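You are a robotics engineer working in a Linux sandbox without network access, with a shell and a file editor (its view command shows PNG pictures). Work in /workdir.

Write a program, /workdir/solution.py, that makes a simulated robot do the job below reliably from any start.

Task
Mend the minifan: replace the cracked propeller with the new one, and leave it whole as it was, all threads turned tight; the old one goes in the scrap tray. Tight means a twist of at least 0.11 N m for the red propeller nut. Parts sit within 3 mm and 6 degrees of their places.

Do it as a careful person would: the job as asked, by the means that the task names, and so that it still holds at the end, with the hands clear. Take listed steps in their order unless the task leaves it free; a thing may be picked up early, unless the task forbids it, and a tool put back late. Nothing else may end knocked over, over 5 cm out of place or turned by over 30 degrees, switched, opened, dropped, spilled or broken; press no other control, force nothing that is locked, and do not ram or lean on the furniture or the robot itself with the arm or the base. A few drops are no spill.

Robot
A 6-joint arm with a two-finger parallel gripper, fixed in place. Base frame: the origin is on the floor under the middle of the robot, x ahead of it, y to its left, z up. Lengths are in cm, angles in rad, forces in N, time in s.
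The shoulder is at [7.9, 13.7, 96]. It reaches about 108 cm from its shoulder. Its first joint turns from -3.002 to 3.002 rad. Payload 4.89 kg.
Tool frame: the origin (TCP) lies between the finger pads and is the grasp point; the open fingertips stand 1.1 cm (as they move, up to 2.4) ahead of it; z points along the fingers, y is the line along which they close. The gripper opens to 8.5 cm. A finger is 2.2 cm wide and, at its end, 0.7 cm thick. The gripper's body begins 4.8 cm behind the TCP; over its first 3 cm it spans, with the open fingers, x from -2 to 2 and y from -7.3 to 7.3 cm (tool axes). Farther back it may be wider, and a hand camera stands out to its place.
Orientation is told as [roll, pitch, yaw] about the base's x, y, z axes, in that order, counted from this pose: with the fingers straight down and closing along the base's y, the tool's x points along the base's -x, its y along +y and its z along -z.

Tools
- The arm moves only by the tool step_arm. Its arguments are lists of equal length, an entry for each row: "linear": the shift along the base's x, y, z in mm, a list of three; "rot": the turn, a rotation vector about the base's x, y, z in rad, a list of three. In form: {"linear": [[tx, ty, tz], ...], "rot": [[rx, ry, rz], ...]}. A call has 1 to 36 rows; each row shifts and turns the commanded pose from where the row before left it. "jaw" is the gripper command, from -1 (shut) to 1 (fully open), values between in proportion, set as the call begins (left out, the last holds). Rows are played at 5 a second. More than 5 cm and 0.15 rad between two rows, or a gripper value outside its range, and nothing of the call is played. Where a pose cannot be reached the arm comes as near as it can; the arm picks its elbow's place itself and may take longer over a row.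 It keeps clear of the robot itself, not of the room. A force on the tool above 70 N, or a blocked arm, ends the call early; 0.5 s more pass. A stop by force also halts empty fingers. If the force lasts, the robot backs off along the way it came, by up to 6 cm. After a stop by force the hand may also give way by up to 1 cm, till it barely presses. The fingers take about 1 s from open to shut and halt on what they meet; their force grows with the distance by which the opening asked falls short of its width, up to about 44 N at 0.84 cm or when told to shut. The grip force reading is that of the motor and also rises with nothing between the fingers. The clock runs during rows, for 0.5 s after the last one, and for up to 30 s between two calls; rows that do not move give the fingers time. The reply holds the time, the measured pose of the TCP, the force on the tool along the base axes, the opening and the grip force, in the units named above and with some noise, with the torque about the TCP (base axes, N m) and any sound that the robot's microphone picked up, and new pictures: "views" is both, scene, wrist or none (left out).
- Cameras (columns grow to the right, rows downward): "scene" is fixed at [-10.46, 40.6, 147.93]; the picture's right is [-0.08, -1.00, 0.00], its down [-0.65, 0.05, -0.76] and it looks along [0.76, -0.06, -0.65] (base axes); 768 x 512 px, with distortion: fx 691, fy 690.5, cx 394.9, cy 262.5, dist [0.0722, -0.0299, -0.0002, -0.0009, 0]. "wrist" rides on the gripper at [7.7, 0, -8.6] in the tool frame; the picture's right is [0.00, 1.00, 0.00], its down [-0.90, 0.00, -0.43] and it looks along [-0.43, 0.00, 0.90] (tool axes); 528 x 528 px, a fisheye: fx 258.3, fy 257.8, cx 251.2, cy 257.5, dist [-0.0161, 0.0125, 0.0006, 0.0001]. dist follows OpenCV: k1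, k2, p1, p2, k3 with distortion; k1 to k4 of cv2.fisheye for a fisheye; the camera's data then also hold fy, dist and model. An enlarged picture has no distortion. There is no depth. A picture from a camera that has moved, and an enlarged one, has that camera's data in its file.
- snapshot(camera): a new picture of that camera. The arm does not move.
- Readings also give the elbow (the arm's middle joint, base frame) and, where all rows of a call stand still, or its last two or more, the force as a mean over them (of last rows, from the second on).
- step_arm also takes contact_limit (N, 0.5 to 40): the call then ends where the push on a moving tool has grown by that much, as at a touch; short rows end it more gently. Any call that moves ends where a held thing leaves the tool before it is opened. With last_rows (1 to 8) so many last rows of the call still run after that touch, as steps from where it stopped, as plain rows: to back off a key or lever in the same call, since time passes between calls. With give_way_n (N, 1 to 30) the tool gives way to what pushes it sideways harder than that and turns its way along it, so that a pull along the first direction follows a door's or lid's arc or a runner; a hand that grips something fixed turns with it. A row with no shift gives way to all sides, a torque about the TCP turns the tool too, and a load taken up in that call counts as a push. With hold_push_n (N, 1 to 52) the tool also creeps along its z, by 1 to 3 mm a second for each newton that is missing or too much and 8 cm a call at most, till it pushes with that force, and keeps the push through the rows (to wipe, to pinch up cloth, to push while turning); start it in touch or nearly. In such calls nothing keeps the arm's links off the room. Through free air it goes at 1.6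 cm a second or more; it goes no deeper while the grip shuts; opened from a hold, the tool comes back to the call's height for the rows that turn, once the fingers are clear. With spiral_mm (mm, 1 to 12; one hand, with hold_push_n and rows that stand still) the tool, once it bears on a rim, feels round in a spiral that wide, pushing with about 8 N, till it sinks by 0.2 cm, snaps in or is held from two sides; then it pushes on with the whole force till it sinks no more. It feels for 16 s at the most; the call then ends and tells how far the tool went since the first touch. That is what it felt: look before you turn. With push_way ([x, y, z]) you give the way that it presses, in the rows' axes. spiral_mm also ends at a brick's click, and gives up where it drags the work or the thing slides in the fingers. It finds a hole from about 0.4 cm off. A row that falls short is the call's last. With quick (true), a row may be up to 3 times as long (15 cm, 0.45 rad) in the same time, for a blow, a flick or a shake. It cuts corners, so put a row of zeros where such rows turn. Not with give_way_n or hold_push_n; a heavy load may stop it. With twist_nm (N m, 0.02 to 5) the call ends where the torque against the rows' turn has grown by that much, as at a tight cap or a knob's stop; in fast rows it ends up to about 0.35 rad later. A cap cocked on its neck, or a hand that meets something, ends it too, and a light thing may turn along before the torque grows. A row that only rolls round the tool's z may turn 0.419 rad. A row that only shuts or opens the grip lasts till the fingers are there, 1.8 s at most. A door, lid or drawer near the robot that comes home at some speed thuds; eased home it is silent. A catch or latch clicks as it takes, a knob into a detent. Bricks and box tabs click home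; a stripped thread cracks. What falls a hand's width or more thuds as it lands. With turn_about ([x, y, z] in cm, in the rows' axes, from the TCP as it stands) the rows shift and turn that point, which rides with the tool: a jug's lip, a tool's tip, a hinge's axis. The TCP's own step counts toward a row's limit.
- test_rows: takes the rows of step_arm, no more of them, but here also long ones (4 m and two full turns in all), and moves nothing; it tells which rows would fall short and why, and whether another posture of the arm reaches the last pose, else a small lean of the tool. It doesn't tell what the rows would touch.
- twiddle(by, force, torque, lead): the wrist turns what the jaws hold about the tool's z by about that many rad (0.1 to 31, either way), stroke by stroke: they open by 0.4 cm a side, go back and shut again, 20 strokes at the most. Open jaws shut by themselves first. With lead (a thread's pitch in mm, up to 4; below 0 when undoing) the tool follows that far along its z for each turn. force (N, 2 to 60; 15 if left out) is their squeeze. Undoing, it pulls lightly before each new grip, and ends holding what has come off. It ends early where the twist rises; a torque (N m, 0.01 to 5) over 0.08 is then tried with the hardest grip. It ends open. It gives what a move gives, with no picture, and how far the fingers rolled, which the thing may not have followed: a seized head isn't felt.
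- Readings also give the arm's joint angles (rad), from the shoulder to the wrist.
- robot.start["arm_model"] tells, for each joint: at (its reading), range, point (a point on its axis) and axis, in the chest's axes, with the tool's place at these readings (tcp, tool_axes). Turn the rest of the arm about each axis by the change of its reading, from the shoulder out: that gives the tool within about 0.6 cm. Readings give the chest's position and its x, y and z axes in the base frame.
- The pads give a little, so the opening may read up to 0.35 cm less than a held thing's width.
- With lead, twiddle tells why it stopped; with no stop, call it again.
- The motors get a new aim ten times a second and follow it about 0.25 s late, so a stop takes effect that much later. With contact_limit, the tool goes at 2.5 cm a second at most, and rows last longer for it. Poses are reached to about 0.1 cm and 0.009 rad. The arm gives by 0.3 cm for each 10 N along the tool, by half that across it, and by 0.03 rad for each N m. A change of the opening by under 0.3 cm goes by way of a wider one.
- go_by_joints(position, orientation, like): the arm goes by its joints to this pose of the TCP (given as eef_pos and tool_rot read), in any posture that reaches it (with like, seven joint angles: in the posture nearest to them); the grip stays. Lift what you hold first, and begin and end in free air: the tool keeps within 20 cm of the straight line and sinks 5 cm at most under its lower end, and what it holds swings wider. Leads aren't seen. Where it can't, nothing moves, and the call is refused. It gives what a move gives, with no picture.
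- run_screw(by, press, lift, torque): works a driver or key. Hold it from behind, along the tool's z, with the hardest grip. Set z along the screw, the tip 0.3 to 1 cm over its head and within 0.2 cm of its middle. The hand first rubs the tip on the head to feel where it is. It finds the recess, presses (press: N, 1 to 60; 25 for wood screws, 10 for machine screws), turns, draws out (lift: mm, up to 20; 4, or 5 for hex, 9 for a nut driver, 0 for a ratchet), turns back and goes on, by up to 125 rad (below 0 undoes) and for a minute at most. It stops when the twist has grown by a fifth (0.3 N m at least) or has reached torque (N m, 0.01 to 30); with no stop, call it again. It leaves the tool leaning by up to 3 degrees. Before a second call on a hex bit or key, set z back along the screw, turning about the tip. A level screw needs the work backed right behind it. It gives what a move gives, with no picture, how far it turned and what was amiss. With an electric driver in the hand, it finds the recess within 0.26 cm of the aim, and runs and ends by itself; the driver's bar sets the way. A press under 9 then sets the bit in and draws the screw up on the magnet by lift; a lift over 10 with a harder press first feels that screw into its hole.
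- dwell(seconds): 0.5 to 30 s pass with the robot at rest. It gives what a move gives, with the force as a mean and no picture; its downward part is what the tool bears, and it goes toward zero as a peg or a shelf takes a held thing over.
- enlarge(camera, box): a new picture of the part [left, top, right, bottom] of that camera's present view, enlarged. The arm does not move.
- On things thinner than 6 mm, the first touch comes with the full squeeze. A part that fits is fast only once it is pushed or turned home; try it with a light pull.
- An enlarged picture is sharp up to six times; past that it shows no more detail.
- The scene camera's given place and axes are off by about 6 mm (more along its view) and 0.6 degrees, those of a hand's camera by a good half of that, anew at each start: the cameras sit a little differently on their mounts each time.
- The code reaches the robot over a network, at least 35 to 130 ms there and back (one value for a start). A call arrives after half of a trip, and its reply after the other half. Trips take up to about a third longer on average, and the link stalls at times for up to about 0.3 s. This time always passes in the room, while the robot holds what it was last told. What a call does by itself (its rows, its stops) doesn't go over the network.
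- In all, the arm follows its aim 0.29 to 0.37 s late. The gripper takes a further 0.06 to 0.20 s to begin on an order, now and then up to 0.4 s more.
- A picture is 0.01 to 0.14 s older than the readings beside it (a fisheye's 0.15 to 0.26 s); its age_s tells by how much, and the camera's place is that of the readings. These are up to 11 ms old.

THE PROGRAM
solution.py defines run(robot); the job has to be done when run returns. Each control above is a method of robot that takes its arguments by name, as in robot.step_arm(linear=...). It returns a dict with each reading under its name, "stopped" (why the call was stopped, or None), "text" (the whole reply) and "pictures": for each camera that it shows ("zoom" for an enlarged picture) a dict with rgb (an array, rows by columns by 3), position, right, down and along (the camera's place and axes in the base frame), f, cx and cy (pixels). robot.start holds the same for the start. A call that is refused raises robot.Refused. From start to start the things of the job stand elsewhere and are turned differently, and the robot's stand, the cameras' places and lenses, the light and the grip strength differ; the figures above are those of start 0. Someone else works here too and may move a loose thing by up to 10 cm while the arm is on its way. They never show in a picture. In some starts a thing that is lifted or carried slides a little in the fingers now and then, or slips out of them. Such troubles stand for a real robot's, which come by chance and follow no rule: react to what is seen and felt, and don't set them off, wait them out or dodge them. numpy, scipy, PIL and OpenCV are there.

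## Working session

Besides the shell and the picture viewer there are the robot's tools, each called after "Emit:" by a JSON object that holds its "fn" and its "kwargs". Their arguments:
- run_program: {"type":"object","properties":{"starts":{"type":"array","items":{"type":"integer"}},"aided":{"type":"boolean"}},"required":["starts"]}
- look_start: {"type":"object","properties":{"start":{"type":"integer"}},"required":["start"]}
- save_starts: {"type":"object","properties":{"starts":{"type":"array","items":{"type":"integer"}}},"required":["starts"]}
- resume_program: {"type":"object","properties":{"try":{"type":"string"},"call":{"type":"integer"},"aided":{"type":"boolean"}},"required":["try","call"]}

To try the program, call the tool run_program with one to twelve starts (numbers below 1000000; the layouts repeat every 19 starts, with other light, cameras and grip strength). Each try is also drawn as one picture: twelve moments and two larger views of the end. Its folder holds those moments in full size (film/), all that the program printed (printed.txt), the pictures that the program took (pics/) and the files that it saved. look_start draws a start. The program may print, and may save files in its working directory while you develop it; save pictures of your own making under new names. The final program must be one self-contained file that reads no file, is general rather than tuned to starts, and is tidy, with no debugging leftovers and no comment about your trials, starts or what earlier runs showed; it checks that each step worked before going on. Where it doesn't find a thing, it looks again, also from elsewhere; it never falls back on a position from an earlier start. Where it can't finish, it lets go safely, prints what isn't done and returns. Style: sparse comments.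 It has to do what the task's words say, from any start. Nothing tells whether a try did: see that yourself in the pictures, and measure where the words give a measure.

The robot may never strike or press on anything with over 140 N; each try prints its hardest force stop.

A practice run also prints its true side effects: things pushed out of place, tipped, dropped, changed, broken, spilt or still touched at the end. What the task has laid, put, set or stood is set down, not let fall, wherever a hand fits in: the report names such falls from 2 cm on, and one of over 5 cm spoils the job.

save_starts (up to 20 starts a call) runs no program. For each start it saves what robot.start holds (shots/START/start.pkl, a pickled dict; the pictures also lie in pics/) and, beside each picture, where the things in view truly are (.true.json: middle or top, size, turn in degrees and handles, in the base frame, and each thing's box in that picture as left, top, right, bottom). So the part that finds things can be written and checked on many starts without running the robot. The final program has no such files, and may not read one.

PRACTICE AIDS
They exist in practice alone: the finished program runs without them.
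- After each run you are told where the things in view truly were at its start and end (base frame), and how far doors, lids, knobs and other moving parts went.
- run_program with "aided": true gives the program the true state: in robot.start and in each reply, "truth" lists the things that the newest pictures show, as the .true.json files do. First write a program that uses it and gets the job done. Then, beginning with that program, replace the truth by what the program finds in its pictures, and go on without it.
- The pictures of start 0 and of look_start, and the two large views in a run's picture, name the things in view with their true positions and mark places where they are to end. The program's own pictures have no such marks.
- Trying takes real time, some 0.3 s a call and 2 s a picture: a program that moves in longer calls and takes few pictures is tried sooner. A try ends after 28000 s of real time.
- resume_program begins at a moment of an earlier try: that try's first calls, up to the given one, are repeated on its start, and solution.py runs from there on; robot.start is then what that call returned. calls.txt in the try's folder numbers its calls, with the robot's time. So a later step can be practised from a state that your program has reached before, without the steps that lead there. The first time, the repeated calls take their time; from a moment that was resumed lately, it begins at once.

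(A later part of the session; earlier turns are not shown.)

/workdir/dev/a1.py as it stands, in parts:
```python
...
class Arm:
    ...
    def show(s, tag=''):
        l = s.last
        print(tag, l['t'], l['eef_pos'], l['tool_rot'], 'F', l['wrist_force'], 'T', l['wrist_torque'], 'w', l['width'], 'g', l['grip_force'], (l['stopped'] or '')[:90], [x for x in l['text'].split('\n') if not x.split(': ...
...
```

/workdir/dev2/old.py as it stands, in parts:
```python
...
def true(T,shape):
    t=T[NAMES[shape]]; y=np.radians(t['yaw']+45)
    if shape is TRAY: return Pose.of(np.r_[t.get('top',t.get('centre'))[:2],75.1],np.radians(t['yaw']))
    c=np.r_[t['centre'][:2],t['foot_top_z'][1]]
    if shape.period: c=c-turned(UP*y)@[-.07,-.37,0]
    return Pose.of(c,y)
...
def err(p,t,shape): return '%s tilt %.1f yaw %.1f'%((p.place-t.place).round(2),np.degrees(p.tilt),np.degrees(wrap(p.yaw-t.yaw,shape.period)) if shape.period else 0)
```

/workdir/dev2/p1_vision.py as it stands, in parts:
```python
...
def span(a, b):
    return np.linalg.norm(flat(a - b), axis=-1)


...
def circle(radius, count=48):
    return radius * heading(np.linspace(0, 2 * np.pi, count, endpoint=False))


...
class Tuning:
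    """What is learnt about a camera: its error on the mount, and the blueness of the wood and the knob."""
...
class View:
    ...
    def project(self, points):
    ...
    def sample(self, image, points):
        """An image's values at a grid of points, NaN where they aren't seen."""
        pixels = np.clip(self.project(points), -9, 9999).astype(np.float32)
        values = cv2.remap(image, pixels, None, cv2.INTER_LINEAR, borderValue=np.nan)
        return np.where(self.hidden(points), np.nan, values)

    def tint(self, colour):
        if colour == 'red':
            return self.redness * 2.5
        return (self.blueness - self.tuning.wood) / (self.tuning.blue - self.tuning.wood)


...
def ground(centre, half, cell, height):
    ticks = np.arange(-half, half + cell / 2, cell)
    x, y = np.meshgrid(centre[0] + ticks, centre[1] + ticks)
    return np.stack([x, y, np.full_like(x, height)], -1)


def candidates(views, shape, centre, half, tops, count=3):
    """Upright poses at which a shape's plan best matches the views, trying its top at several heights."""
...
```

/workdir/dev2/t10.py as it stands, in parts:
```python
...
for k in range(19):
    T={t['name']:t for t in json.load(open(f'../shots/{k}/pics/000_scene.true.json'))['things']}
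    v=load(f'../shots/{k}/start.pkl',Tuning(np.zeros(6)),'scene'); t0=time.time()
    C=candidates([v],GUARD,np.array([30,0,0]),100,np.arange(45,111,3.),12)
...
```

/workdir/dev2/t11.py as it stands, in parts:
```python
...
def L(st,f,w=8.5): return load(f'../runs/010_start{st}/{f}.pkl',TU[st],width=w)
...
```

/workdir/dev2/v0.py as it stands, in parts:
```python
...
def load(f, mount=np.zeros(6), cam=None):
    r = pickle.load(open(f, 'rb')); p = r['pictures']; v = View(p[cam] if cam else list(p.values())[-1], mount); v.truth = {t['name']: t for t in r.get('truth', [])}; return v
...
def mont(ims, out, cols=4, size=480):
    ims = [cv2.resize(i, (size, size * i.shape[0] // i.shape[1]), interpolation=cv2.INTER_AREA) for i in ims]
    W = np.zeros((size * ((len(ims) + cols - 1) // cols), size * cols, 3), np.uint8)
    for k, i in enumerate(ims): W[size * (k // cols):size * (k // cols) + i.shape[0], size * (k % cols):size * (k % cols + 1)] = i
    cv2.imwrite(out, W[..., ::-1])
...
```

```bash
cd /workdir/dev2; cat t11.py | head -30; cat > t14.py <<'E'
from t11 import *
import time
ims=[]
for st in (1,2):
    for n in ('002_overview','021_trayview'):
        v=L(st,n,8.5); K=true(v.truth,GUARD) if n[:3]=='002' else K
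        t0=time.time()
        C=candidates([v],TRAY,K.place,55,[75.1],3)
        for c in C:
            p,q=fit([v],TRAY,c,[2,2,1e-3,1e-3,1e-3,.2],1.5)
            print(st,n,'tray',err(c,true(v.truth,TRAY),TRAY),'|',err(p,true(v.truth,TRAY),TRAY),round(q,2),round(time.time()-t0,1))
        if C: ims.append(show(v,TRAY,fit([v],TRAY,C[0],[2,2,1e-3,1e-3,1e-3,.2],1.5)[0]))
        for sh,top in ((NEW,75.3),(NUT,74.8),(GUARD,77.3),(OLD,83.1),(FAN,84)):
            for c in candidates([v],sh,K.place,45,[top],2):
                p,q=fit([v],sh,c,[2,2,1e-3,1e-3,1e-3,.2],1.0)
                try: print(st,n,sh.name,err(c,true(v.truth,sh),sh),'|',err(p,true(v.truth,sh),sh),round(q,2),round(time.time()-t0,1))
                except KeyError: print(st,n,sh.name,p.place.round(1),round(q,2))
mont(ims,'/tmp/m1.png',4,480)
E
python t14.py
```

```text
from old import *
def circles(G, prof, use, colour, reaches=(.4,.3,.2,.15,.15,.15), fix=()):
    prof=np.array(prof,float); n=len(use)
    for reach in reaches:
        J=[];y=[];W=[]
        for gi,(V,c) in enumerate(G):
            for v in V:
                for k,i in enumerate(use):
                    p,m,off,w,px=measure(v,colour,lathe(prof,[i],120),Pose(c),reach)
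                    j=np.zeros((len(p),2*n+3*len(G))); j[:,2*k]=(unit(flat(p-c))*m).sum(1); j[:,2*k+1]=m[:,2]; j[:,2*n+3*gi:2*n+3*gi+3]=m
                    J.append(j);y.append(off);W.append(w/(.03+px)**2)
        J=np.vstack(J);y=np.concatenate(y);W=np.concatenate(W)
        pr=np.r_[[.05]*(2*n),[.2,.2,1e-3]*len(G)]; pr[list(fix)]=1e-4
        x=robust_step(J,y,W,reach,pr,0*pr); r=y-J@x
        prof[use]+=x[:2*n].reshape(-1,2)
        for gi,g in enumerate(G): g[1]=g[1]+x[2*n+3*gi:][:3]
    print(prof[use].round(3).tolist(),np.median(abs(r[W>0])).round(4),[(J[:,2*k]!=0).sum() for k in range(n)],[g[1].round(2).tolist() for g in G])
    return prof
TU={1:Tuning(np.load('mount1.npy'),-.25,.52),2:Tuning(np.load('mount2.npy'),-.15,.6)}
def L(st,f,w=8.5): return load(f'../runs/010_start{st}/{f}.pkl',TU[st],width=w)
def grp(st,fs,shape,w=8.5):
    V=[L(st,f,w) for f in fs]; return [V,true(V[0].truth,shape).place+[0,-.07,0]]
if __name__=='__main__':
    for st in (1,2):
        o=L(st,'002_overview'); t=true(o.truth,GUARD); s=load(f'../runs/010_start{st}/001_start.pkl',Tuning(np.zeros(6)),'scene'); o.tuning=Tuning(np.zeros(6))
        for c in candidates([s,o],GUARD,t.place,15,np.arange(75,100,1.),2):
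            p,q=fit([s,o],GUARD,c,[3,3,3,1e-3,1e-3,1e-3],1.0); print(err(c,t,GUARD),err(p,t,GUARD),q); p,q=fit([o],GUARD,p,[1,1,1,1e-3,1e-3,1e-3],.6); print(err(p,t,GUARD),q)
        V=[L(st,f'{i:03d}_cal') for i in range(3,11)]+[L(st,'013_pre_small',6.5)]; TU[st].mount=np.zeros(6); print(calibrate(V,p.place),TU[st].mount)
        o=L(st,'002_overview'); print('wood',np.nanmedian(o.sample(o.blueness,circle(15)[None]+t.place-14.3*UP)),'knob',np.nanmedian(o.sample(o.blueness,circle(1)[None]+t.place)))
    G=[grp(1,['021_trayview','023_top_cracked','024_pre_cracked'],FAN,4.8),grp(1,['030_shaftwide','031_ov','037_lost','051_shaft_heldw','055_newseatedw'],FAN,4.8),grp(2,['021_trayview','023_top_cracked','024_pre_cracked'],FAN,4.8),grp(2,['030_shaftwide','031_ov','037_shaft_heldw'],FAN,4.8)]
1 002_overview tray [-0.1 -0.5  0. ] tilt 0.0 yaw -6.1 | [-0.11 -0.18 -0.  ] tilt 0.0 yaw -1.1 0.79 0.1
1 002_overview tray [ 0.4 28.5  0. ] tilt 0.0 yaw 2.5 | [ 0.66 28.67  0.  ] tilt 0.0 yaw -0.0 0.69 0.1
1 002_overview tray [-14.6 -22.    0. ] tilt 0.0 yaw 2.5 | [-14.38 -21.88   0.  ] tilt 0.0 yaw 0.0 0.73 0.1
1 002_overview new propeller [-0.11 -0.54  0.  ] tilt 0.0 yaw 2.0 | [-0.02 -0.28 -0.  ] tilt 0.0 yaw 0.6 0.98 0.2
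1 002_overview new propeller [-3.76 -1.67  0.  ] tilt 0.0 yaw 53.5 | [-4.25 -2.15 -0.  ] tilt 0.0 yaw 53.9 0.11 0.2
1 002_overview guard [ 2.53  2.25 -9.9 ] tilt 0.0 yaw 0.0 | [ 1.72  2.46 -9.9 ] tilt 0.0 yaw 0.0 0.25 0.3
1 002_overview guard [  6.75 -15.75  -9.9 ] tilt 0.0 yaw 0.0 | [  6.98 -15.33  -9.9 ] tilt 0.0 yaw 0.0 0.37 0.3
1 002_overview fan [0.28 0.   0.  ] tilt 0.0 yaw 0.0 | [-0.09 -0.2   0.  ] tilt 0.0 yaw 0.0 0.55 0.5
1 002_overview fan [  8.72 -45.     0.  ] tilt 0.0 yaw 0.0 | [  8.92 -44.88   0.  ] tilt 0.0 yaw 0.0 0.07 0.5
1 021_trayview tray [ 0.4 -0.5  0. ] tilt 0.0 yaw 2.5 | [ 0.03 -0.17 -0.  ] tilt 0.0 yaw -0.2 0.98 0.1
1 021_trayview tray [-26.6  31.    0. ] tilt 0.0 yaw 88.0 | [-26.38  30.75  -0.  ] tilt 0.0 yaw 87.3 0.34 0.1
1 021_trayview tray [  4.4 -26.    0. ] tilt 0.0 yaw -83.4 | [  4.81 -26.37   0.  ] tilt 0.0 yaw -83.2 0.0 0.1
1 021_trayview new propeller [ 0.17 -0.26  0.  ] tilt 0.0 yaw 2.0 | [ 0.09 -0.28 -0.  ] tilt 0.0 yaw 0.9 0.89 0.2
1 021_trayview new propeller [ 4.39 -1.39  0.  ] tilt 0.0 yaw -57.9 | [ 4.91 -2.29 -0.  ] tilt 0.0 yaw 59.7 0.17 0.2
1 021_trayview nut [ 0.56 -0.52  0.  ] tilt 0.0 yaw 0.0 | [ 0.22 -0.32  0.  ] tilt 0.0 yaw 0.0 0.85 0.3
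1 021_trayview guard [ 31.94 -34.95   0.  ] tilt 0.0 yaw 0.0 | [ 32.  -34.4   0. ] tilt 0.0 yaw 0.0 0.28 0.3
1 021_trayview guard [ 25.76 -32.14   0.  ] tilt 0.0 yaw 0.0 | [ 26.31 -32.15  -0.  ] tilt 0.0 yaw 0.0 0.46 0.3
1 021_trayview cracked propeller [ 0.02 -0.45  0.  ] tilt 0.0 yaw 1.0 | [ 0.12 -0.2  -0.  ] tilt 0.0 yaw -0.2 0.93 0.4
1 021_trayview fan [-0.18  0.64  0.  ] tilt 0.0 yaw 0.0 | [ 0.01  0.06 -0.  ] tilt 0.0 yaw 0.0 0.62 0.5
2 002_overview tray [ 0.3 -0.5  0. ] tilt 0.0 yaw -6.1 | [-0.03 -0.17 -0.  ] tilt 0.0 yaw -0.2 0.78 0.1
2 002_overview tray [ 0.3 29.   0. ] tilt 0.0 yaw 2.5 | [ 0.5  28.85  0.  ] tilt 0.0 yaw -0.0 0.67 0.1
2 002_overview tray [-14.7 -21.5   0. ] tilt 0.0 yaw 2.5 | [-14.64 -21.49   0.  ] tilt 0.0 yaw 0.5 0.76 0.1
2 002_overview new propeller [ 0.19 -0.3   0.  ] tilt 0.0 yaw -5.8 | [-0.02 -0.25 -0.  ] tilt 0.0 yaw 0.9 0.98 0.2
2 002_overview new propeller [-3.74 -2.55  0.  ] tilt 0.0 yaw -57.4 | [-3.95 -2.03 -0.  ] tilt 0.0 yaw -58.1 0.29 0.2
2 002_overview guard [ 2.81  2.25 -9.9 ] tilt 0.0 yaw 0.0 | [ 2.79  3.11 -9.9 ] tilt 0.0 yaw 0.0 0.45 0.3
2 002_overview guard [  4.5  -18.56  -9.9 ] tilt 0.0 yaw 0.0 | [  4.72 -18.59  -9.9 ] tilt 0.0 yaw 0.0 0.28 0.3
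2 002_overview fan [0.28 0.   0.  ] tilt 0.0 yaw 0.0 | [-0.01 -0.2   0.  ] tilt 0.0 yaw 0.0 0.56 0.4
2 021_trayview tray [ 0.3 -0.5  0. ] tilt 0.0 yaw 2.5 | [-0.05 -0.2  -0.  ] tilt 0.0 yaw 0.6 0.88 0.1
2 021_trayview tray [-26.7  31.    0. ] tilt 0.0 yaw 88.0 | [-26.34  30.74  -0.  ] tilt 0.0 yaw 87.2 0.33 0.1
2 021_trayview tray [  4.3 -26.    0. ] tilt 0.0 yaw -83.4 | [  4.5  -26.16   0.  ] tilt 0.0 yaw -85.6 0.07 0.1
2 021_trayview new propeller [ 0.19 -0.3   0.  ] tilt 0.0 yaw 2.8 | [-0.06 -0.23 -0.  ] tilt 0.0 yaw 0.9 0.88 0.2
2 021_trayview new propeller [0.47 4.48 0.  ] tilt 0.0 yaw 54.0 | [ 0.4   4.06 -0.  ] tilt 0.0 yaw 59.9 0.25 0.2
2 021_trayview nut [ 0.27 -0.24  0.  ] tilt 0.0 yaw 0.0 | [-0.14  0.1   0.  ] tilt 0.0 yaw 0.0 0.68 0.3
2 021_trayview guard [ 0.36 -0.66  0.  ] tilt 0.0 yaw 0.0 | [-0.1  -0.21  0.  ] tilt 0.0 yaw 0.0 0.93 0.3
2 021_trayview guard [ 30.46 -35.25   0.  ] tilt 0.0 yaw 0.0 | [ 30.35 -34.86   0.  ] tilt 0.0 yaw 0.0 0.28 0.3
2 021_trayview cracked propeller [ 0.05 -0.17  0.  ] tilt 0.0 yaw -3.0 | [ 0.07 -0.22 -0.  ] tilt 0.0 yaw -0.1 0.88 0.4
2 021_trayview fan [-0.28  0.18  0.  ] tilt 0.0 yaw 0.0 | [-0.22  0.11  0.  ] tilt 0.0 yaw 0.0 0.64 0.5
```

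```bash
cd /workdir/dev2; cat > t15.py <<'E'
from t11 import *
def board(view, fan):
    grid = ground(fan, 50, 0.5, fan[2] - FAN.height)
    away = span(grid, fan)
    straw = view.sample(cv2.blur(view.straw,(3,3)), grid)
    wood = (view.sample(view.tint('blue'), grid) < 0.12) & (view.sample(view.redness,grid)<0.2)
    low, high = np.percentile(straw[wood & (away < 30)], [25, 75])
    mask = ndimage.binary_opening(wood & (straw > low + min(0.015, (high - low) / 2)), iterations=2)
    labels, _ = ndimage.label(mask)
    mask = np.isin(labels, np.flatnonzero(np.bincount(labels[mask & (away < 20)], minlength=1) > 60))
    rect = cv2.minAreaRect(np.float32(grid[mask][:, :2]))
    return grid, mask, rect, straw, wood
ims=[]
def go(v,K,name):
    v.tuning.wood=np.nanmedian(v.sample(v.blueness,circle(18)[None]+K-14.3*UP))
    grid,mask,rect,straw,wood=board(v,K-3.2*UP)
    px=v.project(grid).astype(np.float32); img=cv2.remap(v.picture['rgb'],px,None,cv2.INTER_LINEAR)
    img[mask,2]=0; img[~wood,0]=0
    cv2.polylines(img,[np.int32((cv2.boxPoints(rect)-grid[0,0,:2])*2)],True,(255,0,0)); ims.append(cv2.resize(img,(320,320)))
    c=np.array(rect[0])-K[:2]; print(name,round(v.tuning.wood,2),np.round([c@[.707,-.707],c@[.707,.707]],1),np.round(rect[1],1),round(rect[2]))
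for st in (1,2):
    for n in ('002_overview','003_cal','021_trayview'):
        v=L(st,n,8.5); K=true(v.truth,GUARD).place if n[:3]=='002' else K
        if v.picture.get('model')=='fisheye': go(v,K,n)
for k in range(19):
    T={t['name']:t for t in json.load(open(f'../shots/{k}/pics/000_scene.true.json'))['things']}
    v=load(f'../shots/{k}/start.pkl',Tuning(np.zeros(6)),'wrist')
    try: go(v,true(T,GUARD).place,k)
    except Exception as e: print(k,e)
mont(ims,'/tmp/m1.png',6,320)
E
python t15.py 2>&1 | grep -v Warn
```

```text
002_overview -0.24 [ 6.9 -2.1] [24.7 81.7] 45
021_trayview -0.22 [ 7.1 -2.1] [24.7 82. ] 45
002_overview -0.15 [ 7.2 -2.2] [25.1 82.5] 45
021_trayview -0.13 [ 7.1 -2.3] [25.1 82.7] 45
0 -0.19 [15.  -2.5] [24.7 65.4] 45
1 -0.25 [-8.  -1.8] [26.2 53.4] 45
2 -0.16 [-8.1 -2.3] [25.8 51.6] 45
3 -0.2 [ 0.7 -3.2] [24.7 47.4] 45
4 -0.26 [ 2.3 -1.8] [25.2 71.2] 45
5 -0.24 [ 0.2 -8.8] [11.3 27.9] 45
6 -0.24 [ 0.2 -2. ] [24.8 66.2] 45
7 -0.23 [ 0.  -2.5] [24.7 67.9] 45
8 -0.19 [-13.2  -2.3] [25.5 42.3] 44
9 -0.24 [ 8.5 -2.1] [25.5 64.3] 45
10 -0.21 [-12.   -2.8] [25.5 43.1] 45
11 -0.18 [18.2 -3.4] [24.4 54.1] 45
12 -0.2 [ 7.3 -2.4] [25.2 82. ] 44
13 -0.24 [-3.7 -2.3] [25.1 61.2] 45
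14 -0.1 [-2.4 -3. ] [25.3 49. ] 44
15 -0.19 [ 6.5 -2.2] [25.2 80.4] 45
16 -0.23 [-9.  -1.6] [25.8 50.6] 45
17 -0.21 [ 6.5 -3.2] [25.1 80.4] 45
18 -0.23 [-11.8  -1.9] [25.8 44.9] 45
```

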